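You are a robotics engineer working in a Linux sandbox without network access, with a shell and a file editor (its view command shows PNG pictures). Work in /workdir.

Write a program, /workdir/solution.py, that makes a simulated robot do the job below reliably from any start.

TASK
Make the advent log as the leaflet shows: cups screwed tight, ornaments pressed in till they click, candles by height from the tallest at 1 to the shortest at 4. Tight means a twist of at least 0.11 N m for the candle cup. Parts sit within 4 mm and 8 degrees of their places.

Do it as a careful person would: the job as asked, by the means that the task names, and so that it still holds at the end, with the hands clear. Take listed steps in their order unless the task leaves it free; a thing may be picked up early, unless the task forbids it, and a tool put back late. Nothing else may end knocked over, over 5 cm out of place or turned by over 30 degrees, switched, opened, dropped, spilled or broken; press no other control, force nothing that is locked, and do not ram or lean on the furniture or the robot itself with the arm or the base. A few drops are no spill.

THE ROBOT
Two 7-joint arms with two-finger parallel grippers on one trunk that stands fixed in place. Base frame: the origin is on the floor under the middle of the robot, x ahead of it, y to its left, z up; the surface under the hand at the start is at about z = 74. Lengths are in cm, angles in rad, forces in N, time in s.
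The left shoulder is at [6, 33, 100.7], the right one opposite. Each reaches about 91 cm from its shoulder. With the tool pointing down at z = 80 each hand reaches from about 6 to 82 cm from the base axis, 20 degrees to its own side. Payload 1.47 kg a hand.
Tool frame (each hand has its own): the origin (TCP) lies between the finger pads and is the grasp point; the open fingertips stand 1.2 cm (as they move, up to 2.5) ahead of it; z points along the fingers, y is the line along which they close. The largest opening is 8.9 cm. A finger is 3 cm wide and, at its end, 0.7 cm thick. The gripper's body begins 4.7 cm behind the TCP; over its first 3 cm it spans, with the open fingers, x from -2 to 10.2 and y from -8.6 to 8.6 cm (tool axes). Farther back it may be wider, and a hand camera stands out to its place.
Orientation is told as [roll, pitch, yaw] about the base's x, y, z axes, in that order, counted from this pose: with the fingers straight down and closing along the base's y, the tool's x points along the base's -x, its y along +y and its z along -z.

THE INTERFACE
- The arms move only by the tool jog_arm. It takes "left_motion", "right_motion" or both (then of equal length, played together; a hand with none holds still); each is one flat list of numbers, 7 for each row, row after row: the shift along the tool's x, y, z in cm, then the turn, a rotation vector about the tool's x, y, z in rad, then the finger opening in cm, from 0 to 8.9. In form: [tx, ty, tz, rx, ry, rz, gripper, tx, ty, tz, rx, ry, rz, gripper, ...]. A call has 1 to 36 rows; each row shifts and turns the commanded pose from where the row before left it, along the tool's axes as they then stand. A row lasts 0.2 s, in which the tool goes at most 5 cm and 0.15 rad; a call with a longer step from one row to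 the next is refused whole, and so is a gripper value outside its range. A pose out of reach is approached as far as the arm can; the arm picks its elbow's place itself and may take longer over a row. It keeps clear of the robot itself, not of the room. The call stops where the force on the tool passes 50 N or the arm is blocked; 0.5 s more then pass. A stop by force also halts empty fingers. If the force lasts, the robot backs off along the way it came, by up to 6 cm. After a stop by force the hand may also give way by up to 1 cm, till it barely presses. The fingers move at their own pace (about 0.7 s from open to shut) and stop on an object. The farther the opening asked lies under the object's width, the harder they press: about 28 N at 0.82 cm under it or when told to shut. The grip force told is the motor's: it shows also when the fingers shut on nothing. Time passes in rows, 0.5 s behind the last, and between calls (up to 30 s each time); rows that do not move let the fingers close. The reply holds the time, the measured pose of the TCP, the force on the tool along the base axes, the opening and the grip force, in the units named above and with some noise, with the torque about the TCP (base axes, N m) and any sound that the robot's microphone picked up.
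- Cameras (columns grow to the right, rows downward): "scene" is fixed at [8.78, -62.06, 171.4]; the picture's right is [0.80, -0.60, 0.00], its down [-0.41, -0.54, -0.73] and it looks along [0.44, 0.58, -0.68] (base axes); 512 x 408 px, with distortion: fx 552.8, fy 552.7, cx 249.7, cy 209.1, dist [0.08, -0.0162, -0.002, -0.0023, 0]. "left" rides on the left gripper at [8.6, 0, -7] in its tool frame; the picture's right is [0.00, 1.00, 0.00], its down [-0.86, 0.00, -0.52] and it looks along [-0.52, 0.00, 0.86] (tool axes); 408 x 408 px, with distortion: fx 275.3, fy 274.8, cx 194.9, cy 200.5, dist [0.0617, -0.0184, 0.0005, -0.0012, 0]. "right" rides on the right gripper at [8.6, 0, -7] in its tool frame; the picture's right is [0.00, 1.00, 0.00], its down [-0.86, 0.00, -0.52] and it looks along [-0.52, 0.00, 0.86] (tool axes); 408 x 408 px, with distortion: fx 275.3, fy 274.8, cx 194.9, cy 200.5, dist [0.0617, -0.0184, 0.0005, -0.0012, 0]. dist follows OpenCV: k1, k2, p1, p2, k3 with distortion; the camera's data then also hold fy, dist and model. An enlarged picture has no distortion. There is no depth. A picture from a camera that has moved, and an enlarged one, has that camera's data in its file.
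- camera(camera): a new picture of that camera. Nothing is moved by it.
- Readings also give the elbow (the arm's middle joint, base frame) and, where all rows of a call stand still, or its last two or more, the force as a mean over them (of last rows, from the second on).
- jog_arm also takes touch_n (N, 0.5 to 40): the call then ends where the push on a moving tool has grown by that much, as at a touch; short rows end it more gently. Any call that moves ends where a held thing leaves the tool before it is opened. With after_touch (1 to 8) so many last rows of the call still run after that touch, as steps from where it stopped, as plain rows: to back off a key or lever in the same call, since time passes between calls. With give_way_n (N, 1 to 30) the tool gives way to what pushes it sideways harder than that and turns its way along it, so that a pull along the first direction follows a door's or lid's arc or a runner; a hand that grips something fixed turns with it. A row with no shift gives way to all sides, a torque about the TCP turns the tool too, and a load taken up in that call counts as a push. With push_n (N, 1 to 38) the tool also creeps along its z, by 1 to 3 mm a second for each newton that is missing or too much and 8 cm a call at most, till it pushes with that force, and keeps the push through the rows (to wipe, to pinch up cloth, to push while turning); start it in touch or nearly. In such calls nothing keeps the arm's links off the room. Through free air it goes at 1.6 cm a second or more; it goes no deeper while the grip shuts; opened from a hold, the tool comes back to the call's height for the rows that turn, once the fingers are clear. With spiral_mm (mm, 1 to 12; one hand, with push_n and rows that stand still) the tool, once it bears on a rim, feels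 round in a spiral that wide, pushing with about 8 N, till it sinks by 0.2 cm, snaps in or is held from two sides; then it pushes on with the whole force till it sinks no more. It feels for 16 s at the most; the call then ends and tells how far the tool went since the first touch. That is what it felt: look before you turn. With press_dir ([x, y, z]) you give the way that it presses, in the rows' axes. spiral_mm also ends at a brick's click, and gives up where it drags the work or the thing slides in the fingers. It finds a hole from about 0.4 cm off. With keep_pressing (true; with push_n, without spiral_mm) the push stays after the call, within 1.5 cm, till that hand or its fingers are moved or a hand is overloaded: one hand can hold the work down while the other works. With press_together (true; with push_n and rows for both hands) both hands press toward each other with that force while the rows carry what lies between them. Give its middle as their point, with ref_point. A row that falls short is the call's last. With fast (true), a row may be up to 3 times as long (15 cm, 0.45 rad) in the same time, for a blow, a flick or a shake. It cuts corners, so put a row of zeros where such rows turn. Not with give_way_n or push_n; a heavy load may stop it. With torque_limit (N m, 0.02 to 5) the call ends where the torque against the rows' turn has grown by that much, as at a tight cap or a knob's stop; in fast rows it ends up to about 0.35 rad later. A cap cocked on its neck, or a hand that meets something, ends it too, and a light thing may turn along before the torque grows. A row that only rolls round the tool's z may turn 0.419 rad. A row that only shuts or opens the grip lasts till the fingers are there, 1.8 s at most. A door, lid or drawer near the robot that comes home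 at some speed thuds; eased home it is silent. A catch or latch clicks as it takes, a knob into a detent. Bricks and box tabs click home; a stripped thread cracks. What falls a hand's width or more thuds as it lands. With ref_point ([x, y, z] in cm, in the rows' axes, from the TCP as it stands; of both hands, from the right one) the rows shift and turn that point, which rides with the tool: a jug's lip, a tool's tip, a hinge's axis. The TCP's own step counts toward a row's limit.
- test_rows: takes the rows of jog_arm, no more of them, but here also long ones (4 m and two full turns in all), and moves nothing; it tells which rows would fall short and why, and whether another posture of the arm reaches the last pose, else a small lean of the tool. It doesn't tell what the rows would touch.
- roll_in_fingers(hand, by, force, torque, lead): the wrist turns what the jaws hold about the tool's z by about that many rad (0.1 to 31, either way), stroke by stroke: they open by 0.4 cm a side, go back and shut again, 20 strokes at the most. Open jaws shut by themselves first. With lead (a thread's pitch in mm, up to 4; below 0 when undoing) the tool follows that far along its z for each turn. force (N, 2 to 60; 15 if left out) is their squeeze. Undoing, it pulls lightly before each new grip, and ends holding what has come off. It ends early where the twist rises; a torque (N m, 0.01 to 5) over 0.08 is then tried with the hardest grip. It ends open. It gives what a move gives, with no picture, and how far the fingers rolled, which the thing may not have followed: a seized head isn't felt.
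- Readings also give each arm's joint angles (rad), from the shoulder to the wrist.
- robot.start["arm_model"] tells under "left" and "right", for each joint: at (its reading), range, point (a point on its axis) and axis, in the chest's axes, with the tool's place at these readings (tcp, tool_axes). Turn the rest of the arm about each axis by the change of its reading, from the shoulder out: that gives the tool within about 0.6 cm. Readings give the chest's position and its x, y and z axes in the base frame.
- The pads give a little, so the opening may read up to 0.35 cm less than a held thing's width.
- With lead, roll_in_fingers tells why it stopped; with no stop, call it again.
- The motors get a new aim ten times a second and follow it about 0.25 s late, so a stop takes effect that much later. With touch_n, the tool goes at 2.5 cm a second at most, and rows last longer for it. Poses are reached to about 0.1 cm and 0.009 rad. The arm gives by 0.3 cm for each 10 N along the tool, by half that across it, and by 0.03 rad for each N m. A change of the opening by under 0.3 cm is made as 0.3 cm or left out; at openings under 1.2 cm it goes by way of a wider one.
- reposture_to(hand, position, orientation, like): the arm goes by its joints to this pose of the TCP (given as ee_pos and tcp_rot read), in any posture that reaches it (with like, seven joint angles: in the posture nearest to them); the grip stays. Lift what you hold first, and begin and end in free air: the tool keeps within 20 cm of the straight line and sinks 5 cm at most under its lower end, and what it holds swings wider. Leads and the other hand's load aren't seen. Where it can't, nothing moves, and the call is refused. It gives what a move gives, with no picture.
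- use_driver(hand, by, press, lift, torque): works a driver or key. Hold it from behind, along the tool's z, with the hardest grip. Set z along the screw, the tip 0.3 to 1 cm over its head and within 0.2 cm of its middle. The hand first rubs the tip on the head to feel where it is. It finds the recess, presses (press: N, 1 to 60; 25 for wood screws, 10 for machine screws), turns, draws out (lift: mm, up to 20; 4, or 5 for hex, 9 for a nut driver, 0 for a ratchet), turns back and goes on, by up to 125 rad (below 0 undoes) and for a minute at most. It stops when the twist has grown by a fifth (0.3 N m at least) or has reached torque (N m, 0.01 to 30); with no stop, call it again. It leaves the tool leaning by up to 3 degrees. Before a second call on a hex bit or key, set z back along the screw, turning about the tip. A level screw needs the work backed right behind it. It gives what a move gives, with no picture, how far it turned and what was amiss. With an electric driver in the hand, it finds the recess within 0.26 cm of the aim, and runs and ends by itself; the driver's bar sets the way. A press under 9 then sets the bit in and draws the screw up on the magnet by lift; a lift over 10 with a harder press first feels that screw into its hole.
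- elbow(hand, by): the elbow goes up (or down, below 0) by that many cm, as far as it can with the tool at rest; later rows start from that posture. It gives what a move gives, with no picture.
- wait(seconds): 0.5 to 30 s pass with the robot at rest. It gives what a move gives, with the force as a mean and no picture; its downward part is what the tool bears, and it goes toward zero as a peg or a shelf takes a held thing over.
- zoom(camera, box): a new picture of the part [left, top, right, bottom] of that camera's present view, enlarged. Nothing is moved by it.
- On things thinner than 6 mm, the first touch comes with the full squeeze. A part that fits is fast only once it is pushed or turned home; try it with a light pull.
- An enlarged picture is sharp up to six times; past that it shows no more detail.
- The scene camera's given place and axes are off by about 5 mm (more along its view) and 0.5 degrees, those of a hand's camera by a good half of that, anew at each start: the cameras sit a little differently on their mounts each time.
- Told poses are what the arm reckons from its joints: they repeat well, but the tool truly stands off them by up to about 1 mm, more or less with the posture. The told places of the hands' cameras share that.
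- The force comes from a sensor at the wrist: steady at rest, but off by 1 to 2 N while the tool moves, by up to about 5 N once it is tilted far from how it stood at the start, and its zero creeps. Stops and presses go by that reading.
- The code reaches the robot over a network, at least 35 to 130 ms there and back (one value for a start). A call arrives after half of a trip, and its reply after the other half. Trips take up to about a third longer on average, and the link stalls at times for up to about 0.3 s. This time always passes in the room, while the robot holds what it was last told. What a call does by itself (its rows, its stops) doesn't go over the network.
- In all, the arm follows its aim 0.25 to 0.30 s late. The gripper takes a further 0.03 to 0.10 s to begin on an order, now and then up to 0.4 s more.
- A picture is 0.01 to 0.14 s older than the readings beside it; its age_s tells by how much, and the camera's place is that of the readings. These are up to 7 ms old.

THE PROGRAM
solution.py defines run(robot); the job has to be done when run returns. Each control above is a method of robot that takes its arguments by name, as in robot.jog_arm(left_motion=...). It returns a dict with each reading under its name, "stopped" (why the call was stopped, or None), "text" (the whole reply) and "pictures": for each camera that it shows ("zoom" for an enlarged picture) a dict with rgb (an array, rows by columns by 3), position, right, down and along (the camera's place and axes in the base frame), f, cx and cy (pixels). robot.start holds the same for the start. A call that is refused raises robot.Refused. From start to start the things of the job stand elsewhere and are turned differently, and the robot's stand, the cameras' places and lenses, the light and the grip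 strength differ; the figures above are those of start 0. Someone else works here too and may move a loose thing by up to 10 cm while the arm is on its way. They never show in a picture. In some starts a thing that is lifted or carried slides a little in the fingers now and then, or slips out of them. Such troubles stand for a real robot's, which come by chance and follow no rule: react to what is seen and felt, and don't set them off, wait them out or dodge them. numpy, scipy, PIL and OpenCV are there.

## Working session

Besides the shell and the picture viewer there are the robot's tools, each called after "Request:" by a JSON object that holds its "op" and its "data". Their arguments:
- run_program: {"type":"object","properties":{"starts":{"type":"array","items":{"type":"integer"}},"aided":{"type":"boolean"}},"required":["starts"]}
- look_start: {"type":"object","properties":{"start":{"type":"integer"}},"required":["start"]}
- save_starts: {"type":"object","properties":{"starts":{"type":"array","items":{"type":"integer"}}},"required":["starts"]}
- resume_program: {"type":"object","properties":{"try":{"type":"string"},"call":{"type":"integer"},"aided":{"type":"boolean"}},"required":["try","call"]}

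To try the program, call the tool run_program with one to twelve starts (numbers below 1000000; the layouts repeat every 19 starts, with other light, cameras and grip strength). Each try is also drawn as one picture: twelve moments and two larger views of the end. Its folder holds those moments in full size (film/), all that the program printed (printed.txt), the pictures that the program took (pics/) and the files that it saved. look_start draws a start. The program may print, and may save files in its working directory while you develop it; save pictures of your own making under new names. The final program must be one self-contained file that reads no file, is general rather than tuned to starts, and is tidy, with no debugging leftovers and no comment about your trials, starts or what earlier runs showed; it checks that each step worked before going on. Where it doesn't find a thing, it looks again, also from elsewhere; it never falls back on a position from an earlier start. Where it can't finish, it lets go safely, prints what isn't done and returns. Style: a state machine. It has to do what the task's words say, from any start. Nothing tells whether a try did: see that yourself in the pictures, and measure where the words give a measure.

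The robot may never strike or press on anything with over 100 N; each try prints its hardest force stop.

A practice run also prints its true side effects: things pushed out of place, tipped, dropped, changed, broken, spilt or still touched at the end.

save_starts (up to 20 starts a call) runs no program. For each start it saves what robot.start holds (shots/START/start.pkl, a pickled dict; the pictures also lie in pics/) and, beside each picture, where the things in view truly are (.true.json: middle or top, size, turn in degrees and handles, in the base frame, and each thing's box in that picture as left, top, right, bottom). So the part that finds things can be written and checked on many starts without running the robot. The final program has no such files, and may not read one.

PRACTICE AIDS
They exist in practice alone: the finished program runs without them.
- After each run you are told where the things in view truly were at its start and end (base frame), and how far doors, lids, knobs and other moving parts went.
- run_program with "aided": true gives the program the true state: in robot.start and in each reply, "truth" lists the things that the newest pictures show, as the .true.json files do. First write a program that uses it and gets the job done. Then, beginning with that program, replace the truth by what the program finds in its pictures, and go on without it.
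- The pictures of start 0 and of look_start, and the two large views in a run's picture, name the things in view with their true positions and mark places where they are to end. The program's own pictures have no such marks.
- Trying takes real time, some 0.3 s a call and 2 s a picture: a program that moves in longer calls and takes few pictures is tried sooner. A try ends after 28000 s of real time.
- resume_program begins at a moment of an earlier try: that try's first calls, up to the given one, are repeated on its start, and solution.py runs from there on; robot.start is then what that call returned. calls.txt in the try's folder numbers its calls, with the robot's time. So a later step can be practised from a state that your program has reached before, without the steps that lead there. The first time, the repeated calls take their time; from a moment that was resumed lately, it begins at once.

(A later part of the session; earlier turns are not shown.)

```bash
cd /workdir && wc -l src/*.py && cat src/d_scene.py
```

```text
   143 src/a_head.py
    87 src/b_parts.py
   105 src/c_view.py
   302 src/d_scene.py
   343 src/e_find.py
   247 src/f_arm.py
   493 src/g_plan.py
   179 src/h_bench.py
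   376 src/i_job.py
  2275 total


# ---------------------------------------------------------------- finding the log, the boards and the leaflet

MARK_STEP = 0.05
LOG_MARKS = [np.array([hole]) for holes in HOLES.values() for hole in holes] + [np.array(d) for d in DIGITS]


def draw_marks(marks, middle, half, step, yaw=0.0):
    """A picture of holes and digits as they lie on the log, round that middle."""
    n = round(half / step)
    image = np.zeros((2 * n + 1, 2 * n + 1), np.uint8)
    for mark in marks:
        points = np.round((((mark - middle) @ turn(UP * yaw)[:2, :2].T) / step + n) * 16).astype(np.int32)
        if len(mark) == 1:
            cv2.circle(image, points[0].tolist(), round(0.3 / step * 16), 255, -1, cv2.LINE_AA, 4)
        else:
            cv2.polylines(image, [points], False, 255, max(1, round(0.2 / step)), cv2.LINE_AA, 4)
    return cv2.GaussianBlur(image.astype(np.float32) / 255, (0, 0), 1.2)


def dark_marks(view, plane, half, step):
    """Small dark things on a bright ground, as they lie in that plane."""
    image = view.on_plane(view.rgb[..., 0].astype(np.float32), plane, half, step)
    n = round(0.5 / step) * 2 + 1
    ground = cv2.morphologyEx(image, cv2.MORPH_CLOSE, np.ones((n, n), np.uint8))
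    return ramp(1 - image / (ground + 1), 0.2, 0.7) * ramp(ground, 70, 110)


def area_plane(z):
    return flat(*WORK_AREA.mean(0), z), np.ptp(WORK_AREA, axis=0) / 2


def area_point(index, step):
    """x and y of a (row, column) in a picture of the work area."""
    return WORK_AREA[0] + np.array(index)[::-1] * step


def gather(views, images, z, step):
    """The mean of what the views show over the work area at height z."""
    plane, half = area_plane(z)
    total = sum(view.on_plane(image, plane, half, step) for view, image in zip(views, images))
    return total[..., :-1] / (total[..., -1:] + 0.5)


def peak(image):
    return np.unravel_index(np.argmax(image), image.shape)


def wood_and_bark(view):
    """In bright light the log's top looks as yellow as brass, so that counts as wood here."""
    maps, seen = view.colours(), 1 - view.robot_mask().astype(np.float32)
    wood, bark = np.minimum(maps['wood'] + maps['brass'], 1), np.maximum(maps['brown'], maps['black'])
    return np.dstack([wood, bark, np.ones_like(seen)]) * seen[..., None]


def disc_places(views):
    """The three places that look most like a wooden disc in a ring of bark."""
    step = 0.5
    seen = gather(views, map(wood_and_bark, views), LOG_TOP, step)
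    r = np.hypot(*np.meshgrid(span(12, step), span(12, step)))
    disc, ring = (r < LOG_RADIUS - 1).astype(np.float32), (abs(r - LOG_RADIUS + 0.2) < 0.4).astype(np.float32)
    score = (cv2.filter2D(seen[..., 0], -1, disc / disc.sum(), borderType=cv2.BORDER_CONSTANT)
             + cv2.filter2D(seen[..., 1] - seen[..., 0], -1, ring / ring.sum(), borderType=cv2.BORDER_CONSTANT))
    for _ in range(3):
        row, column = peak(score)
        yield flat(*area_point((row, column), step), LOG_TOP)
        cv2.circle(score, (int(column), int(row)), round(LOG_RADIUS / step), -1, -1)


def find_log(views):
    """Rough poses that the log may have, the likeliest first, as its holes and digits tell."""
    step, turns = 0.1, np.radians(np.arange(0, 360, 3))
    patterns = [draw_marks(LOG_MARKS, 0, 9.8, step, yaw) for yaw in turns]
    inside = np.hypot(*np.meshgrid(span(11.8, step), span(11.8, step))) < LOG_RADIUS - 0.8
    guesses = []
    for plane in disc_places(views):
        marks = [dark_marks(view, plane, 11.8, step) * inside for view in views if view.shows(plane.p, 5)]
        if not marks:
            continue
        seen = cv2.GaussianBlur(np.mean(sorted(marks, key=np.sum)[-6:], 0), (0, 0), 1.5)
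        fits = np.array([cv2.matchTemplate(seen, pattern, cv2.TM_CCOEFF_NORMED) for pattern in patterns])
        for _ in range(6):
            k, row, column = peak(fits)
            guesses.append((fits.max(), flat(*(plane.p[:2] + np.array([column, row]) * step - 2.0), LOG_TOP, turns[k])))
            fits[np.cos(turns - turns[k]) > 0.95] = -1
    return [log for _, log in sorted(guesses, key=lambda guess: -guess[0])[:6]]


def sight_marks(view, log, reach):
    """(place on the log, pixel) of each hole and digit seen within reach of where it should be."""
    found = []
    for mark in LOG_MARKS:
        middle = (mark.min(0) + mark.max(0)) / 2
        plane, half = log @ flat(*middle, 0), 0.6 if len(mark) == 1 else 1.25
        if not view.shows(plane.p, -half):
            continue
        fit = cv2.matchTemplate(dark_marks(view, plane, half + reach, MARK_STEP),
                                draw_marks([mark], middle, half, MARK_STEP), cv2.TM_CCOEFF_NORMED)
        row, column = peak(fit)
        if fit[row, column] < 0.8 or not (0 < row < len(fit) - 1 and 0 < column < len(fit) - 1):
            continue
        shift = [k + (c - a) / (2 * (2 * b - a - c) + 1e-9) for k, (a, b, c) in
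                 ((column, fit[row, column - 1:column + 2]), (row, fit[row - 1:row + 2, column]))]
        found.append((np.append(middle, 0), view.project(plane([*(np.array(shift) * MARK_STEP - reach), 0]))))
    return found


def fit_log(views, log, off=1.2, play=0.0):
    """The log's exact pose, off the given one by that much at most, and how many sightings agree.

    With play, the cameras' mounts are fitted too, as ones that may be off by that much."""
    def unpack(x):
        for camera, mount, change in zip(cameras, mounts, x[3:].reshape(-1, 6)):
            camera.mount = mount @ Pose(change[:3], turn(change[3:]))
        return flat(x[0], x[1], LOG_TOP, x[2])

    def misses(x):
        pose = unpack(x)
        return np.vstack([(view.project(pose(places)) - pixels) / (view.scale(log.p) * 0.03 + 0.2)
                          for view, places, pixels in sightings])

    cameras = list(dict.fromkeys(view.camera for view in views if play))
    mounts = [camera.mount for camera in cameras]
    x = np.r_[log.p[:2], yaw_of(log), np.zeros(6 * len(cameras))]
    start, doubt = x.copy(), np.r_[off / 3, off / 3, off / 30, np.tile([play] * 3 + [play / 60] * 3, len(cameras))]
    for reach in (off, 0.4):
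        sightings = [(view, *map(np.array, zip(*found))) for view in views if (found := sight_marks(view, log, reach))]
        if not sightings:
            return log, 0
        x = least_squares(lambda x: np.r_[misses(x).ravel(), (x - start) / doubt], x, x_scale=doubt, loss='soft_l1').x
        log = unpack(x)
    return log, int(np.sum(np.linalg.norm(misses(x), axis=1) < 4))


def find_shape(seen, step, weight, half, yaws):
    """Where a flat shape fits best in a picture of the work area: (score, x, y, yaw).

    weight(x, y) is positive where the shape should show and negative where it should not."""
    def kernel(yaw, x, y):
        c, s = math.cos(yaw), math.sin(yaw)
        k = weight(c * x + s * y, c * y - s * x)
        return (k / np.abs(k).sum()).astype(np.float32)

    coarse, (x, y) = cv2.blur(seen, (3, 3))[::3, ::3].copy(), np.meshgrid(*[span(half, 3 * step)] * 2)
    fits = np.array([cv2.filter2D(coarse, -1, kernel(yaw, x, y), borderType=cv2.BORDER_CONSTANT) for yaw in yaws])
    k, *index = peak(fits)
    x, y = np.meshgrid(*[span(half, step)] * 2)
    patch = cv2.getRectSubPix(cv2.copyMakeBorder(seen, *[len(x)] * 4, cv2.BORDER_CONSTANT), (len(x) + 8,) * 2,
                              (3 * int(index[1]) + len(x), 3 * int(index[0]) + len(x)))
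    yaws = yaws[k] + np.radians(span(3, 0.5))
    fits = np.array([cv2.matchTemplate(patch, kernel(yaw, x, y), cv2.TM_CCORR) for yaw in yaws])
    k, *shift = peak(fits)
    return fits.max(), *area_point(3 * np.array(index) + shift - 4, step), yaws[k]


def log_corners(log):
    return log(lathe((-LOG_HEIGHT, LOG_RADIUS + 0.2), (0, LOG_RADIUS + 0.2)))


def surface_evidence(view, log):
    """For board and for paper: +1 where it shows, -1 where the ground shows, 0 where something hides it."""
    maps, hidden = view.colours(), view.robot_mask()
    view.paint(hidden, log_corners(log))
    seen = (1 - hidden) * np.clip(1 - maps['brass'] - maps['red'] - maps['black'], 0, 1)
    bright = ramp(view.rgb[..., 0] / np.float32(np.median(view.rgb[::4, ::4, 0]) + 1), 0.65, 0.85)
    return np.dstack([2 * maps['wood'] * bright - 1, 2 * maps['pale'] - 1, np.ones_like(seen)]) * seen[..., None]


def find_furniture(views, log):
    """The boards and the leaflet's stand, each as a pose on the table."""
    def board_weight(x, y):
        out = np.maximum(abs(x) - BOARD_SIZE[0] / 2, abs(y) - BOARD_SIZE[1] / 2)
        return np.clip(-out / 0.2, -1, 1) * ramp(abs(out), 2.0, 1.0)

    def sheet_weight(x, y):
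        out = np.maximum(-x, abs(y) - SHEET_WIDTH / 2)
        return np.clip(-out / 0.2, -1, 1) * ramp(out, 3.0, 2.0) * (abs(x) < 1.3)

    step, boards = 0.15, []
    evidence = [surface_evidence(view, log) for view in views]
    wood = gather(views, evidence, TABLE + BOARD_SIZE[2], step)[..., 0].copy()
    for _ in range(2):
        score, x, y, yaw = find_shape(wood, step, board_weight, 16, np.radians(np.arange(0, 180, 4)))
        if score > 0.25:
            boards.append(flat(x, y, TABLE, yaw))
            corners = boards[-1](np.array([[-1, -1, 0], [1, -1, 0], [1, 1, 0], [-1, 1, 0]]) * BOARD_SIZE / 2)
            cv2.fillConvexPoly(wood, np.round((corners[:, :2] - WORK_AREA[0]) / step).astype(np.int32), -1)
    paper = gather(views, evidence, TABLE, step)[..., 1].copy()
    score, x, y, yaw = find_shape(paper, step, sheet_weight, 25, np.radians(span(12, 2)))
    return boards, flat(x, y, TABLE, yaw) if score > 0.15 else None


def stand_solids(leaflet, half_width):
    sheet = leaflet @ Pose(np.zeros(3), turn([0, SHEET_LEAN, 0])) @ flat(1.5, 0, SHEET_LENGTH / 2)
    return [Solid(sheet, (1.9, half_width, SHEET_LENGTH / 2)),
            Solid(leaflet @ flat(STAND_DEPTH / 2, 0, 0), (STAND_DEPTH / 2, half_width, 0.3))]


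NEXT_WORKPLACE = Solid(flat(75, -81, TABLE), (22, 20, 23))
WALL_FROM_LOG = 58.0


@dataclass(eq=False)
class Slot:
    """A place on the log and the state of the work there."""
    name: str
    kind: Kind
    seat: Pose
    part: Part = None
    fast: bool = False
    full_pushes: int = 0

    @property
    def done(self):
        return self.part and (self.fast or self.kind in CANDLES)


def leaflet_slots():
    """All slots, in the order of the leaflet's steps."""
    slots = [Slot(f'cup {k + 1}', CUP, flat(*stud, 0)) for k, stud in enumerate(STUDS)]
    slots += [Slot(kind.name, kind, flat(*hole, -PEG_LENGTH, np.pi / 2))
              for kind in (CONE, TOADSTOOL, STAR) for hole in HOLES[kind.name]]
    return slots + [Slot(kind.name, kind, flat(*stud, CUP_FLOOR)) for kind, stud in zip(CANDLES, STUDS)]


@dataclass
class Scene:
    """Where everything was last seen."""
    log: Pose = None
    wall: float = 50.0      # how far to the left there is room
    boards: list = field(default_factory=list)
    leaflet: Pose = None
    parts: list = field(default_factory=list)
    slots: list = field(default_factory=leaflet_slots)

    @property
    def board_solids(self):
        return [Solid(board.shifted(UP * BOARD_SIZE[2] / 2), BOARD_SIZE / 2) for board in self.boards]

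    @property
    def leaflet_solids(self):
        return stand_solids(self.leaflet, SHEET_WIDTH / 2 + 0.5) if self.leaflet else []

    @property
    def platforms(self):
        return [rod(-LOG_HEIGHT, 0, LOG_RADIUS).moved(self.log), *self.board_solids] if self.log else []

    def solids(self, without=None):
        parts = [solid for part in self.parts if part is not without for solid in part.solids]
        wall = Solid(flat(50, self.wall + 50, TABLE), (100, 50, 150))
        return self.platforms + self.leaflet_solids + parts + [wall, NEXT_WORKPLACE]

    def seat(self, slot):
        return self.log @ slot.seat

    @property
    def loose_parts(self):
        return [part for part in self.parts if all(slot.part is not part for slot in self.slots)]

    @property
    def missing(self):
        kinds = list(KIT)
        for part in self.parts:
            kinds.remove(part.kind)
        return kinds

    def fits(self, slot, pose, leeway=1.0):
        """Whether a part in that pose sits in the slot."""
        seat = self.seat(slot)
        askew = slot.kind is STAR and abs(askew_by(pose, seat)) > math.radians(4.5) * leeway
        near = np.linalg.norm((pose.p - seat.p)[:2]) < 0.7 * leeway and abs(pose.p[2] - seat.p[2]) < 0.8
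        return near and angle_between(pose.axis, UP) < 0.12 and not askew

    def take_in(self, part):
        """Notes a part that sits in its slot."""
        for slot in self.slots:
            if slot.kind is part.kind and not slot.part and self.fits(slot, part.pose):
                slot.part = part

    def resting(self, kind, pose, depth):
        """Where a part comes to rest that is let go in that pose, sunk in by that depth."""
        if pose.axis[2] < 0.97:
            return pose
        rise = {'cup': THREAD_LENGTH, 'candle': CUP_FLOOR}.get(kind.family, -kind.loose) if depth else 0.0
        return flat(*pose.p[:2], self.floor_under(pose.p) + rise, yaw_of(pose))

    def move_log(self, log):
        """What stands on the log goes with it. Where it is first seen is the middle of the table."""
        if not self.log:
            self.wall = log.p[1] + WALL_FROM_LOG
        for part in self.parts:
            if self.floor_under(part.pose.p, -1.0) == LOG_TOP:
                part.pose = log @ self.log.inverse() @ part.pose
        self.log = log

    def floor_under(self, point, margin=0.0):
        """The height of the table, a board or the log at that place, or within the margin of it."""
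        x, y = point[:2]
        tops = [solid.pose.p[2] + solid.half[-1] for solid in self.platforms
                if solid.distance(np.array([x, y, solid.pose.p[2]])) < margin]
        return max(tops, default=TABLE)
```

```bash
cd /workdir && cat src/c_view.py src/h_bench.py
```

```text
# ---------------------------------------------------------------- pictures

@dataclass(eq=False)
class Camera:
    """What is learnt about one camera: its colour cast and how it sits on its mount."""
    white: np.ndarray = None
    mount: Pose = field(default_factory=lambda: flat(0, 0, 0))

    def balance(self, pictures):
        """Takes the table, the greyest large surface, as white."""
        pixels = np.vstack([rgb[::4, ::4].reshape(-1, 3) for rgb in pictures]).astype(np.float32)
        grey = (np.ptp(pixels, axis=1) < 0.3 * pixels.max(1)) & (pixels.min(1) > 70)
        table = np.median(pixels[grey], 0)
        self.white = table / table.mean()


def colour_maps(rgb, white, blur):
    """How much each pixel looks like each material, from 0 to 1."""
    r, g, b = cv2.split(cv2.GaussianBlur(rgb.astype(np.float32), (0, 0), blur) / white)
    yellow, orange = (g - b) / (r + 8), (r - g) / (r + 8)
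    glint = ramp(yellow - 1.6 * orange, -0.02, 0.04) * ramp(yellow, 0.13, 0.19) * ramp(r, 25, 45)
    brass = np.maximum(ramp(yellow, 0.29, 0.37), glint)
    red = ramp(orange, 0.38, 0.52) * ramp(yellow, 0.25, 0.15)
    brown = ramp(r - 150 * orange, 110, 85) * ramp(orange, 0.1, 0.18) * ramp(orange - yellow, 0.015, 0.06) * (1 - red)
    wood = ramp(yellow, 0.11, 0.17) * ramp(r, 60, 90) * (1 - brass) * (1 - brown)
    pale = ramp(r - b, 6, 16) * ramp(yellow, 0.17, 0.11) * ramp(r, 95, 125) * ramp(orange, 0.2, 0.12)
    black = ramp(r, 65, 45) * ramp(orange, 0.17, 0.09)
    stem = ramp(yellow, 0.045, 0.075) * ramp(yellow, 0.2, 0.17) * ramp(orange, 0.2, 0.16) * ramp(r, 45, 65)
    tan = ramp(yellow, 0.14, 0.2) * ramp(r, 35, 50) * (1 - brass)
    return {'brass': brass, 'red': red, 'brown': brown, 'wood': wood, 'pale': pale, 'black': black, 'stem': stem,
            'tan': tan}


class View:
    """An undistorted picture, with the place it was taken from."""

    def __init__(self, picture, camera, robot_balls):
        u, _, vt = np.linalg.svd(np.array([picture['right'], picture['down'], picture['along']]).T)
        self.told = Pose(np.array(picture['position'], float), u @ vt)
        self.camera = camera
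        self.rgb = np.ascontiguousarray(picture['rgb'])
        self.size = np.array(self.rgb.shape[1::-1])
        self.f, self.centre = picture['f'], np.array([picture['cx'], picture['cy']])
        self.robot_balls = robot_balls
        self.evidence = {}

    @property
    def pose(self):
        return self.told @ self.camera.mount

    def project(self, points, pose=None):
        pose = pose or self.pose
        local = (points - pose.p) @ pose.R
        return local[..., :2] / np.maximum(local[..., 2:], 0.5) * self.f + self.centre

    def scale(self, point):
        """Pixels for each cm at that point."""
        pose = self.pose
        return self.f / max((point - pose.p) @ pose.axis, 0.5)

    def shows(self, point, margin=0.0):
        uv, rim = self.project(point), margin * self.scale(point)
        return (point - self.pose.p) @ self.pose.axis > 3 and np.all((uv > -rim) & (uv < self.size + rim))

    def sample(self, image, uv, outside):
        """The image at a table of pixels."""
        return cv2.remap(image, np.clip(uv, -9, 9999).astype(np.float32), None, cv2.INTER_LINEAR, borderValue=outside)

    def on_plane(self, image, plane, half, step):
        """The image as it lies in the x-y plane of a pose, rows along y and columns along x."""
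        pose = self.pose
        half = np.round(np.broadcast_to(half, 2) / step).astype(int)
        corner = plane([-half[0] * step, -half[1] * step, 0])
        lens = np.array([[self.f, 0, self.centre[0]], [0, self.f, self.centre[1]], [0, 0, 1]])
        matrix = lens @ pose.R.T @ np.c_[plane.R[:, :2] * step, corner - pose.p]
        out = cv2.warpPerspective(image, matrix, tuple(2 * half + 1), flags=cv2.INTER_LINEAR | cv2.WARP_INVERSE_MAP)
        x, y = np.arange(2 * half[0] + 1), np.arange(2 * half[1] + 1)[:, None]
        out[matrix[2, 0] * x + matrix[2, 1] * y + matrix[2, 2] < 1] = 0
        return out

    def paint(self, mask, corners, value=1, grow=0):
        hull = cv2.convexHull(np.clip(self.project(corners), -5000, 5000).astype(np.float32))
        hull = np.round(hull * 16).astype(np.int32)
        cv2.fillConvexPoly(mask, hull, value, shift=4)
        if grow:
            cv2.polylines(mask, [hull], True, value, 2 * grow, shift=4)

    def blank(self):
        return np.zeros(self.rgb.shape[:2], np.uint8)

    def robot_mask(self, within=np.inf):
        """Where the robot may be in the picture, as far as it is within that distance."""
        mask, pose = self.blank(), self.pose
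        for ball in self.robot_balls:
            if ball[3] + 1 < (ball[:3] - pose.p) @ pose.axis < within:
                centre = self.project(ball[:3], pose)
                radius = (ball[3] + 0.3) * self.scale(ball[:3]) / (unit(ball[:3] - pose.p) @ pose.axis)
                if np.abs(centre).max() < 20000:
                    cv2.circle(mask, (int(centre[0]), int(centre[1])), int(radius), 1, -1)
        return mask

    def colours(self, blur=0.8):
        return colour_maps(self.rgb, self.camera.white, blur)


# ---------------------------------------------------------------- the two arms at the table

class Trouble(Exception):
    """A step did not go as planned."""


def require(condition, otherwise):
    if not condition:
        raise Trouble(otherwise)


# Whatever stands on the table keeps within these.
UNSEEN = [Solid(flat(70, 0, TABLE), (26, 56, 13.5)), *stand_solids(flat(74, 0, TABLE), 45)]
SURVEY_AIMS = ((63, 25), (46, 20), (66, 8))
SURVEY_SHIFTS = ((0, 0), (-4, -4), (2, -7), (-7, 2))
SURVEY_LOOKS = ((42, 30, 62), (40, 115, 70), (36, 190, 72))
LOG_LOOKS = ((30, 55, 50), (30, 125, 62))


class Bench:
    """The arms and what they know of the table: looking and moving about."""

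    def __init__(self, robot):
        self.refused, self.scene = robot.Refused, Scene()
        self.arms, self.shunned = [Arm(robot, hand) for hand in HANDS], []
        _, y, _, radius = self.arms[0].balls.T
        self.scene.wall = max(self.scene.wall, (y + radius).max() + ARM_MARGIN)

    def other(self, arm):
        return self.arms[arm is self.arms[0]]

    def room(self, arm, without=None, wary=False):
        unseen = UNSEEN if wary or not self.scene.leaflet else []
        return Room(self.scene.solids(without) + unseen, self.other(arm).balls)

    def rooms(self, without=None):
        """The room that each arm has while the other is parked."""
        return {arm: Room(self.scene.solids(without), self.other(arm).balls_at(self.other(arm).home), self.shunned)
                for arm in self.arms}

    def try_travel(self, arm, q, load=None, wary=False):
        """Goes to a posture, by another way if the robot refuses a leg; False if there is no way."""
        barred, arrived = [], np.abs(q - arm.q).max() < 0.01
        while not arrived and len(barred) < 8:
            way = find_way(arm, self.room(arm, wary=wary), arm.q, q, padded_hand(arm.width, load), barred)
            if way is None:
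                break
            for stop in way:
                try:
                    require(arm.take_posture(stop), f'the {arm.hand} arm was stopped on its way or lost its load')
                except self.refused:
                    barred.append([arm.q, stop])
                    break
            else:
                arrived = True
        return arrived

    def travel(self, arm, q, load=None):
        require(self.try_travel(arm, q, load), f'no free way for the {arm.hand} arm')

    def look_from(self, arm, choices, wary=False):
        """Goes to the first of the postures that it can get to, and takes the fingers out of the camera's view."""
        require(any(self.try_travel(arm, q, wary=wary) for q in choices), f'no place for the {arm.hand} camera')
        if arm.opening < OPEN:
            arm.grip(OPEN)

    def park(self, arm):
        self.travel(arm, arm.home)

    def free(self, arm):
        """Gets the other arm out of this one's way."""
        self.park(self.other(arm))

    def view(self, arm, box):
        return View(arm.picture(box), arm.camera, np.vstack([arm.balls for arm in self.arms]))

    def close_up(self, arm, point, size):
        box = arm.box_round(point, size)
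        require(box, f'the {arm.hand} camera does not point at the work')
        return self.view(arm, box)

    def face(self, arm, part, views, held=False):
        """Brings the arm to where its camera sees what the views so far do not tell of the part."""
        points = [*part.pose(np.outer((0, 0.5, 1.2), UP))] * held + [part.middle]
        self.look_from(arm, viewpoints(arm, self.room(arm), self.room(arm, part), points,
                                       [view.pose.p for view in views], held))

    def read(self, view, part, held=False):
        """Makes a view ready for measuring one part."""
        read_colours(view, self.scene, part.middle, held)
        for other in self.scene.parts:
            if other is not part and view.shows(other.middle, other.kind.length):
                explain_away(other, view, None if may_hide(other, part, view.pose.p) else part)
        return view

    def look_round(self, x, y):
        """Whole pictures and enlarged quarters of the table round (x, y), from three places on each side."""
        wholes, quarters = [], []
        for arm in self.arms:
            self.free(arm)
            half = arm.lens['rgb'].shape[0] // 2
            for look in SURVEY_LOOKS:
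                self.look_from(arm, [arm.posture_for((x, y * arm.side, TABLE), look)], wary=True)
                wholes.append(self.view(arm, (0, 0, 2 * half, 2 * half)))
                quarters += [self.view(arm, (*corner, *(corner + half))) for corner in grid((0, half), (0, half))]
            if arm.camera.white is None:
                arm.camera.balance([view.rgb for view in wholes if view.camera is arm.camera])
        return wholes, quarters

    def look_at_log(self, point):
        """Close views of the log from two places on each side."""
        views = []
        for arm in self.arms[::-1]:
            self.free(arm)
            for look in LOG_LOOKS:
                self.look_from(arm, [arm.posture_for(point, look)], wary=True)
                views.append(self.close_up(arm, point, 2.4 * LOG_RADIUS + 1.5 * (point[2] - LOG_TOP)))
        return views

    def locate_log(self, views):
        """Finds the log and looks at it closely; the first time, its marks also tell how the cameras sit."""
        known, guesses = self.scene.log, find_log(views)
        require(guesses, 'the log is not to be seen')
        close = self.look_at_log(guesses[0].p + UP * 5 * bool(known))
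        log = max([known] * bool(known) + guesses, key=lambda log: sum(len(sight_marks(v, log, 1.2)) for v in close))
        log, sightings = fit_log(views + close, log, play=0.0 if known else 0.3)
        require(sightings >= (6 if known else 20), 'the marks on the log are not clear')
        self.scene.move_log(log)
        return close

    def measure_held(self, arm, part):
        """Measures a part in the fingers and the log under it, with the cameras of both hands; gives its pose."""
        watcher, wide, close = self.other(arm), [], []
        over_log = self.scene.floor_under(part.pose.p) == LOG_TOP
        for eye in (arm, *[watcher] * 4):
            if eye is watcher:
                self.face(watcher, part, close, held=True)
            close.append(self.close_up(eye, part.pose(UP * part.kind.length / 2), part.kind.length + 5))
            wide.append(self.close_up(eye, part.pose.p - 2 * UP, 3 * LOG_RADIUS))
            close[-1].camera = wide[-1].camera = replace(eye.camera)
            mask_finger(self.read(close[-1], part, held=True), arm.pose, arm.width)
            if len(close) > 2:
                log, sightings = fit_log(wide, self.scene.log, 0.5, 0.08) if over_log else (self.scene.log, np.inf)
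                seen, pose = fit_held(part.kind, part.pose, close, arm.pose)
                if sightings > 2 and convincing(seen, 3.0) and np.linalg.norm(pose.p - part.pose.p) < 0.2:
                    break
        require(sightings >= 2, 'the log is not where it was')
        require(convincing(seen, 3.0, share=0.4), f'the {part.kind.name} is not to be made out in the fingers')
        self.scene.move_log(log)
        self.park(watcher)
        return pose

    def confirm(self, part, views):
        """The pose in which the views show the part, near the one it should have; None if they do not show it."""
        for view in views:
            self.read(view, part)
        upright = part.tilt < 0.1
        pose = fit_part(part.kind, part.pose, views + part.views, self.scene, UPRIGHT if upright else FREE)
        return pose if convincing(support(views, part.kind, pose, self.scene), share=0.3) else None

    def in_place(self, slot, views, leeway=1.0):
        pose = self.confirm(slot.part, views)
        return pose and self.scene.fits(slot, pose, leeway)

    def examine(self, part):
        """Looks closely at a part from two sides, and from more if its pose is not yet clear."""
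        arm, views = self.arms[int(part.middle[1] < 0)], []
        self.free(arm)
        for _ in range(4):
            self.face(arm, part, views)
            views.append(self.read(self.close_up(arm, part.middle, part.kind.length + 7), part))
            if len(views) > 1:
                seen, pose = best_pose(part.kind, [part.pose], views, self.scene)
                if convincing(seen, 4.0, share=0.72):
                    break
        require(convincing(seen, 4.0, share=0.4), f'the {part.kind.name} is not where it was')
        part.pose, part.views = pose, views
```

```bash
cd /workdir && cat src/i_job.py
```

```text
# ---------------------------------------------------------------- the job

TIGHT, TWIST_STEP, MOST_STOPS = 0.14, 0.02, 5
HARDEST_PUSH = 38.0
ASIDE = 0.42
MOST_TROUBLES, MOST_ROUNDS = 16, 90


class Job:
    """The state machine. Each state is a method that does one step, checks it and gives the next state."""

    def __init__(self, robot):
        self.failures = (Trouble, robot.Refused, ValueError, cv2.error)
        self.bench = Bench(robot)
        self.scene = self.bench.scene
        self.troubles = self.rounds = self.surveys = 0
        self.misses = 0         # how often the part in hand has failed to go in
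        self.arm = None         # the arm at work
        self.slot = None        # the slot being fastened
        self.stuck = []         # planners of the parts that cannot be taken where they lie
        self.amiss = []         # slots that did not look right at the last inspection
        self.transfer = None    # the move under way
        self.tool = None        # where the tool goes next
        self.way_out = None     # while the fingers are among things: where they are free again
        self.taken_at = None    # where the tool took the part that it holds
        self.held = None        # that part's pose in the tool's frame

    def run(self):
        state = self.survey
        while state:
            try:
                state = state()
            except self.failures as trouble:
                print(f'{state.__name__}: {trouble}')
                self.troubles += 1
                state = self.recover if self.troubles < MOST_TROUBLES else self.give_up

    # ---- finding out what to do

    def survey(self):
        bench, scene = self.bench, self.scene
        aims = np.array(SURVEY_AIMS) + SURVEY_SHIFTS[self.surveys % len(SURVEY_SHIFTS)]
        self.surveys += 1
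        wholes, views = bench.look_round(*aims[0])
        close = bench.locate_log(views)
        scene.boards, scene.leaflet = find_furniture(wholes, scene.log)
        require(scene.leaflet, 'the leaflet is not to be seen')
        placed = [slot for slot in scene.slots if slot.part]
        scene.parts = [slot.part for slot in placed]
        for slot in placed:
            if not (slot.fast or bench.in_place(slot, close)):
                scene.parts.remove(slot.part)
                slot.part = None
        scene.parts += find_parts(views + close, scene, scene.missing, scene.parts)
        for aim in aims[1:]:
            if scene.missing:
                views += bench.look_round(*aim)[1]
                scene.parts += find_parts(views + close, scene, scene.missing, scene.parts)
        for part in scene.loose_parts:
            scene.take_in(part)
        return self.choose

    def choose(self):
        scene = self.scene
        slots = [slot for slot in scene.slots if not slot.done]
        if not slots:
            return self.inspect
        self.rounds += 1
        if self.rounds > MOST_ROUNDS:
            return self.give_up
        slots = [slot for slot in slots if slot.kind.family == slots[0].kind.family]
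        for self.slot in slots:
            if self.slot.part:
                return self.screw if self.slot.kind is CUP else self.press
        parts = [part for part in scene.loose_parts if any(part.kind is slot.kind for slot in slots)]
        require(parts, f'no {slots[0].kind.name} is to be seen')
        for part in parts:
            if part.tilt > 0.1 and not part.views:
                self.bench.examine(part)
        parts.sort(key=lambda part: (part.tilt < 0.1, part.kind.length))
        planners = [Planner(scene, self.bench.rooms(part), part) for part in parts]
        for level, planner in itertools.product(range(4), planners):
            self.transfer = planner.best(level)
            if self.transfer:
                return self.approach
        self.stuck = planners
        return self.nudge

    # ---- moving a part

    def approach(self):
        part, pick, take = self.transfer.part, self.transfer.pick, self.transfer.take
        self.go(pick.arm, pick.before(take), pick.opening[take])
        pose = self.look_again(part, f'the {part.kind.name} is not where it was')
        shift = (pose(UP * part.kind.body) - part.middle) * [1, 1, 0]
        self.tool, part.pose = pick.tool(take).shifted(shift), pose
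        return self.grasp if np.linalg.norm(shift) < 0.5 else self.choose

    def grasp(self):
        arm, part, holds = self.arm, self.transfer.part, self.transfer.pick.holds
        self.reach_in(self.tool)
        arm.grip(0)
        require(abs(arm.width - holds.width[self.transfer.take[0]]) < 0.45, f'the {part.kind.name} was not caught well')
        self.taken_at, self.held, self.misses = arm.pose, arm.pose.inverse() @ part.frame, 0
        self.scene.parts.remove(part)
        self.way_out = None
        came_free = arm.shift(UP * lift_of(part.kind), step=0.5, touch_n=12)
        require(arm.holding, f'the {part.kind.name} has slipped out')
        require(came_free, f'the {part.kind.name} did not come free')
        return self.carry

    def carry(self):
        transfer = self.transfer
        self.bench.travel(self.arm, transfer.place.above(transfer.put), part_balls(transfer.part.kind, self.held))
        require(self.arm.holding, f'the {transfer.part.kind.name} has slipped out')
        self.tool = transfer.place.tool(transfer.put)
        return self.align if transfer.goal.pose.axis[2] > 0.99 else self.lower

    def align(self):
        """Measures how the part sits in the fingers, and aims it at its goal."""
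        arm, goal, kind = self.arm, self.transfer.goal, self.transfer.part.kind
        on_log = self.scene.log.inverse() @ goal.pose
        pose = self.bench.measure_held(arm, Part(kind, arm.pose @ self.held))
        self.held, goal.pose = arm.pose.inverse() @ pose, self.scene.log @ on_log if goal.depth else goal.pose
        twist = np.cross(pose.axis, UP)
        if kind is STAR and goal.slot:
            twist += UP * askew_by(pose, goal.pose)
        self.tool = arm.pose.turned(twist, pose.p).shifted(goal.pose.p - pose.p)
        require(line_posture(arm, self.bench.room(arm), arm.q, self.tool, hand_balls(arm.width)) is not None,
                f'the {kind.name} sits too badly in the fingers')
        return self.lower

    def lower(self):
        """Sets the part down. Where it meets the rim of its hole, stud or cup, it is tried a little to each side.

        If the hand is pushed aside instead, the part has tipped in the fingers and has to be measured anew."""
        arm, goal, kind, clicks = self.arm, self.transfer.goal, self.transfer.part.kind, self.arm.clicks
        sides = (0.2 + 0.12 * self.misses) * turn(np.outer(SPINS[2 * self.misses % 4::4], UP))[:, :, 0]
        for side in [np.zeros(3), *sides]:
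            tool = self.tool.shifted(side)
            arm.move(tool.shifted(UP * (goal.depth + 0.5)), step=1.0)
            short = self.ease_in(tool) if goal.depth else self.set_down(tool)
            require(arm.holding, f'the {kind.name} has slipped out')
            aside = np.linalg.norm((arm.pose.p - tool.p)[:2])
            if short < {PEG_ENTRY: 0.14, 0: 1.5}.get(goal.depth, 0.25) and aside < ASIDE:
                if goal.slot:
                    goal.slot.fast = arm.clicks > clicks
                return self.release
            arm.shift(UP * (tool.p[2] + goal.depth + 0.5 - arm.aim.p[2]), step=0.5)
            if aside > 0.6 * ASIDE:
                break
        self.misses += 1
        require(self.misses < 3, f'the {kind.name} does not go down')
        arm.shift(UP * (lift_of(kind) - goal.depth - 0.5), step=1.0)
        return self.align if goal.depth else self.lower

    def release(self):
        arm, transfer, part = self.arm, self.transfer, self.transfer.part
        part.pose, part.views = self.scene.resting(part.kind, arm.pose @ self.held, transfer.goal.depth), []
        if transfer.goal.slot and transfer.goal.slot.fast:
            part.pose = part.pose.shifted(UP * (part.kind.loose - PEG_LENGTH))
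            transfer.goal.slot.part = part
        self.scene.parts.append(part)
        self.way_out = way_back(arm, self.bench.room(arm), transfer.place.opening[transfer.put])
        self.let_go(transfer.place.opening[transfer.put])
        if part.tilt < 0.1:
            part.pose = self.look_again(part, f'the {part.kind.name} did not stay where it was put')
            self.scene.take_in(part)
        self.transfer = None
        return self.choose

    def nudge(self):
        """Pushes a part that cannot be taken to where there is more room."""
        nudge = next(filter(None, map(best_nudge, self.stuck)), None)
        require(nudge, f'no way to take the {self.stuck[0].kind.name}')
        self.bench.shunned.append(nudge.tool)
        self.go(nudge.arm, nudge.q, 0)
        self.reach_in(nudge.tool)
        self.arm.shift(nudge.stroke, step=0.3, touch_n=5)
        self.arm.shift(-0.5 * unit(nudge.stroke))
        self.way_out = self.arm.aim.shifted(UP * ABOVE)
        self.let_go(0)
        self.troubles += 1
        return self.survey

    # ---- fastening

    def screw(self):
        """Turns the cup down its stud in long strokes, and tightens it with short ones, each harder than the last.

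        It is tight once it bears the twist at rest or, since the pads creep, has stopped all the harder strokes."""
        cup, opening = self.slot.part, 4.0
        point = self.scene.seat(self.slot).p + UP * (CUP_RIM - 1.3)
        options = [(strain[run].mean() - len(run) / 6, arm, poses[run[0]], q[run[0]], 0.1 * (len(run) - 1))
                   for arm, room in self.bench.rooms(cup).items()
                   for poses, q, strain in from_above(arm, room, point, opening, (0, 5, 10, 15, 20))
                   if len(run := longest_run(np.isfinite(strain))) > 8]
        require(options, f'no room to turn {self.slot.name}')
        _, arm, first, q, stroke = min(options, key=lambda option: option[0])
        first = first.shifted(self.come_over(arm, q, opening))
        self.reach_in(first)
        turned, seated, stops = 0.0, False, 0
        while not self.slot.fast:
            require(turned < 1.6 * 2 * np.pi * THREAD_LENGTH / THREAD_LEAD, f'{self.slot.name} does not get tight')
            arm.move(first)
            slack = arm.torque[2]
            arm.grip(0)
            require(abs(arm.width - 2.9) < 0.3, f'{self.slot.name} was not caught well')
            seated = seated or not arm.twist(stroke, lead=THREAD_LEAD, torque_limit=0.06)
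            if seated and clockwise(first, arm.pose) < stroke - 0.6:
                missing = TIGHT + TWIST_STEP * (stops + 1) - np.clip(slack - arm.torque[2], 0, 0.1)
                seated = not arm.twist(0.6, step=0.04, torque_limit=float(missing))
                stops = stops + 1 if seated else 0
                arm.rest(3)
                self.slot.fast = slack - arm.torque[2] > TIGHT or stops == MOST_STOPS
            turned += max(clockwise(first, arm.pose), 0.5)
            arm.grip(opening)
            if not self.slot.fast:
                arm.twist(-clockwise(first, arm.aim))
        cup.pose = self.scene.seat(self.slot)
        self.way_out = arm.aim.shifted(-ABOVE * arm.aim.axis)
        self.let_go(opening)
        return self.choose

    def press(self):
        """Pushes on the ornament with shut fingers till it clicks, holding them plumb against the arm's give.

        The ridge of the star's top point has to lie across both fingers, or it wedges in between them."""
        part, ridged = self.slot.part, self.slot.kind is STAR
        top = self.scene.seat(self.slot).p + UP * part.kind.length
        options = [(strain[k] + 0.3 * np.abs(q[k] - arm.q).max() + (arm is not self.arm)
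                    + 10 * ridged * (poses[k].R[:, 0] @ part.pose.R[:, 1]) ** 2, arm, poses[k], q[k])
                   for arm, room in self.bench.rooms(part).items()
                   for poses, q, strain in from_above(arm, room, top, 0, (0, 4, 8, 13, 17), about_own_axis=ridged)
                   for k in np.flatnonzero(np.isfinite(strain))]
        require(options, f'no room to press the {self.slot.name}')
        _, arm, pose, q = min(options, key=lambda option: option[0])
        self.come_over(arm, q, 0)
        self.way_out = pose.shifted(-ABOVE * pose.axis)
        arm.move(pose.shifted(UP * (PEG_LENGTH - part.kind.loose + 0.7)))
        slack, clicks, drift = arm.force, arm.clicks, np.zeros(3)
        arm.move(pose.shifted(-0.2 * UP), step=0.15, touch_n=3)
        for _ in range(18):
            off, push = pose.p - arm.pose.p, (arm.force - slack)[2]
            if arm.clicks > clicks or push > HARDEST_PUSH or np.linalg.norm(off[:2]) > 0.6 or off[2] > 0.3:
                break
            drift += 0.4 * off * [1, 1, 0]
            if not arm.shift(drift + 0.6 * off * [1, 1, 0] - 0.25 * UP):
                break
        self.slot.full_pushes += push > 0.8 * HARDEST_PUSH and abs(off[2]) < 0.2
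        self.slot.fast = arm.clicks > clicks or self.slot.full_pushes > 1
        arm.move(pose.shifted(UP * (PEG_LENGTH - part.kind.loose + 0.2)), step=0.5)
        self.let_go(0)
        require(self.slot.fast, f'the {self.slot.name} did not click')
        part.pose = part.pose.shifted(UP * (top[2] - part.kind.length - part.pose.p[2]))
        return self.choose

    # ---- the end, and what to do when a step fails

    def inspect(self):
        """A last look at the log from four sides."""
        bench, scene = self.bench, self.scene
        views = bench.look_at_log(scene.log.p + UP * 5)
        log, sightings = fit_log(views, scene.log, 0.6)
        require(sightings >= 3, 'the log is not where it was')
        scene.move_log(log)
        self.amiss = [slot for slot in scene.slots if not bench.in_place(slot, views, leeway=1.75)]
        require(all(slot.fast for slot in self.amiss), 'a candle is not in its place')
        for arm in bench.arms:
            bench.park(arm)
        return self.finish

    def recover(self):
        """Puts back what is held and draws the hand away, for a new look at everything."""
        arm = self.arm
        if self.held and arm.holding:
            pick, take = self.transfer.pick, self.transfer.take
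            arm.shift(UP * lift_of(pick.kind), touch_n=12)
            try:
                self.bench.travel(arm, pick.above(take), part_balls(pick.kind, self.held))
                arm.move(self.taken_at.shifted(UP * 1.8), step=0.5, touch_n=4)
                self.ease_in(self.taken_at)
            except Trouble as trouble:
                print(f'recover: {trouble}')
                arm.shift(UP * (TABLE + 2 - arm.aim.p[2]), step=0.4, touch_n=4)
            self.way_out = way_back(arm, self.bench.room(arm), arm.width + 0.8)
        if self.way_out:
            self.let_go(arm.width + 0.8 if arm.holding else arm.opening)
        if self.transfer:
            self.bench.shunned += [self.transfer.pick.tool(self.transfer.take),
                                   self.transfer.place.tool(self.transfer.put)]
        self.held = self.transfer = None
        return self.survey

    def give_up(self):
        try:
            self.recover()
            for arm in self.bench.arms:
                self.bench.park(arm)
        except self.failures as trouble:
            print(f'give_up: {trouble}')
        return self.finish

    def finish(self):
        left = [slot.name for slot in self.scene.slots if not slot.done or slot in self.amiss]
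        print('Not done: ' + ', '.join(left) if left else 'The advent log is made.')
        return None

    # ---- what several states do alike

    def go(self, arm, q, opening):
        self.arm = arm
        self.bench.free(arm)
        arm.grip(opening)
        self.bench.travel(arm, q)

    def come_over(self, arm, q, opening):
        """Goes to the part that is to be fastened; gives how far off its seat it is seen."""
        otherwise = f'the {self.slot.name} is not in its place'
        self.go(arm, q, opening)
        pose = self.look_again(self.slot.part, otherwise)
        require(self.scene.fits(self.slot, pose, leeway=1.25), otherwise)
        return (pose.p - self.scene.seat(self.slot).p) * [1, 1, 0]

    def look_again(self, part, otherwise):
        pose = self.bench.confirm(part, [self.bench.close_up(self.arm, part.middle, part.kind.length + 5)])
        require(pose, otherwise)
        return pose

    def reach_in(self, tool):
        arm, self.way_out = self.arm, self.arm.aim
        untouched = arm.move(tool, step=0.5, touch_n=6)
        require(np.linalg.norm(arm.pose.p - tool.p) < 0.35, 'the fingers did not get to their place')
        if not untouched:
            arm.shift(-0.15 * tool.axis)

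    def set_down(self, tool):
        """Lowers what is held till it touches; gives how far above that pose this was."""
        self.arm.move(tool.shifted(-0.4 * UP), step=0.15, touch_n=3)
        return self.arm.pose.p[2] - tool.p[2]

    def ease_in(self, tool):
        """Lowers what is held to that pose, giving way sideways, and pushes the harder the farther it has sunk.

        Gives how far above the pose it has come to a stop."""
        arm, clicks = self.arm, self.arm.clicks
        arm.rest(3)
        slack = arm.force
        arm.move(tool, step=0.15, touch_n=2.5)
        touched = arm.pose.p[2]
        for _ in range(25):
            load, sunk = arm.force - slack, touched - arm.pose.p[2]
            if arm.pose.p[2] - tool.p[2] < 0.06 or load[2] > min(7.5 + 10 * sunk, 12) or arm.clicks > clicks:
                break
            if np.linalg.norm((arm.pose.p - tool.p)[:2]) > ASIDE or not arm.shift(0.04 * load * [1, 1, 0] - 0.12 * UP):
                break
        short = 0.0 if arm.clicks > clicks else arm.pose.p[2] - tool.p[2]
        if (arm.force - slack)[2] > 2:
            arm.move(arm.pose)
        return short

    def let_go(self, opening):
        way_out, self.way_out, self.held = self.way_out, None, None
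        self.arm.grip(opening)
        require(self.arm.move(way_out, step=1.0), 'the hand did not get clear')


def clockwise(first, pose):
    """How far the tool has turned from its first pose, seen from above."""
    return (yaw_of(first) - yaw_of(pose) + 0.3) % (2 * np.pi) - 0.3


def run(robot):
    Job(robot).run()
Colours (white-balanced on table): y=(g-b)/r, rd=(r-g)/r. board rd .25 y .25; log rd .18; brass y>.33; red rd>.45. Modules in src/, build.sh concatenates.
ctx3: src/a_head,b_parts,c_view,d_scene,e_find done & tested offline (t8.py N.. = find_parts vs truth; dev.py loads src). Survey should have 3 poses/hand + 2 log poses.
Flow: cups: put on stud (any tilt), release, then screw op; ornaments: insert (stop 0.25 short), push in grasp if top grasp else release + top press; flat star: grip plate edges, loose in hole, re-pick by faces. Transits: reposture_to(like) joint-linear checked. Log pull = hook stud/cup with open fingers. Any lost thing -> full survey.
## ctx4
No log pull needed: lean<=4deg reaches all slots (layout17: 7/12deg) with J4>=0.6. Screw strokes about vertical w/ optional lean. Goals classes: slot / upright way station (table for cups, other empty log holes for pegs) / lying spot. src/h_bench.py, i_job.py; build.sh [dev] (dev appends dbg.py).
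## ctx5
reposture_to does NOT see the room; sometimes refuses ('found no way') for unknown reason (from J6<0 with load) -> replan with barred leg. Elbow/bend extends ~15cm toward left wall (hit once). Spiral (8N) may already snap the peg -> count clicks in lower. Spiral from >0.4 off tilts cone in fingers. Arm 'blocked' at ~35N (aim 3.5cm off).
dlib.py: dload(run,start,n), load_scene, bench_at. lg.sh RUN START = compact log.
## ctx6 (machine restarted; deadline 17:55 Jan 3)
TODO list of ctx5 written. sv.py runs/016_start* = real-survey dataset test (all OK). Run 017 (aided 0,4,10,11,6,18): start 0 completed. lg.sh output is LONG - always grep/head.
## ctx11
RUN 024 = first FINAL unaided build (src_024_backup), starts 300-311
RUN 024 (FINAL, 300-311): all 12 printed made, no side effects, 0 force stops. troubles: 301 carry x1; 303 cup 2 not tight; 304 grasp fingers; 310 nudge x2, carry x2
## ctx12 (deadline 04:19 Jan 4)
RUN 025 (FINAL unchanged, 312-323): all 12 done (r025.txt chk ok), side effects none; force stops 50N x1 in 317, 318, 320; troubles: 314 star moved, 317 align camera, 319 cup not caught, 320 align cup badly, 321 cup 3 not tight, 322 toad moved, 323 grasp fingers. Tally 24 of 24.
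solution.py is DEV during run 026; restore with cp final_024.py solution.py
RUN 026 (aided dev 317,318,320,321,323,303,304,310): all done, 0 force stops. Layout 0 'fingers did not get' + 310 nudge x5: star side point at tool (3,+-1.4,-4.8) = body front edge, rounded off in body_balls. solution.py restored.
solution.py = x5.py experiment (restore!)
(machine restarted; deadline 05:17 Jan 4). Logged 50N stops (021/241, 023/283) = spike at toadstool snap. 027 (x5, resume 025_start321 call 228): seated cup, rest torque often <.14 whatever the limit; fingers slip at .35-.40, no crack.
PLAN: (1) screw: limit grows .02 per stop, accept after 5 stops in a row; (2) body front-edge balls; (3) shun failed nudge pose; then final build + 12 new starts (324+)
ctx12 edits (screw stops, body edge balls, nudge shun) are in src/; solution.py still final_024. 028: undo torque ~.18 at usual stop; 5 rising stops seat further
RUN 029 = FINAL build with ctx12 edits (final_029.py), starts 324-335; fallback final_024.py (24/24)
RUN 029 (324-332,340-342): 11 made; 330 FAILED: 'the marks on the log are not clear' x16, nothing moved. force stops 328 (50N), 329 (54N); 332 carry x1. pics of 330 copied to v330/
find_log rewritten (wood+brass, 3 places, ranked by marks); t65.py tests on sv029/
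```

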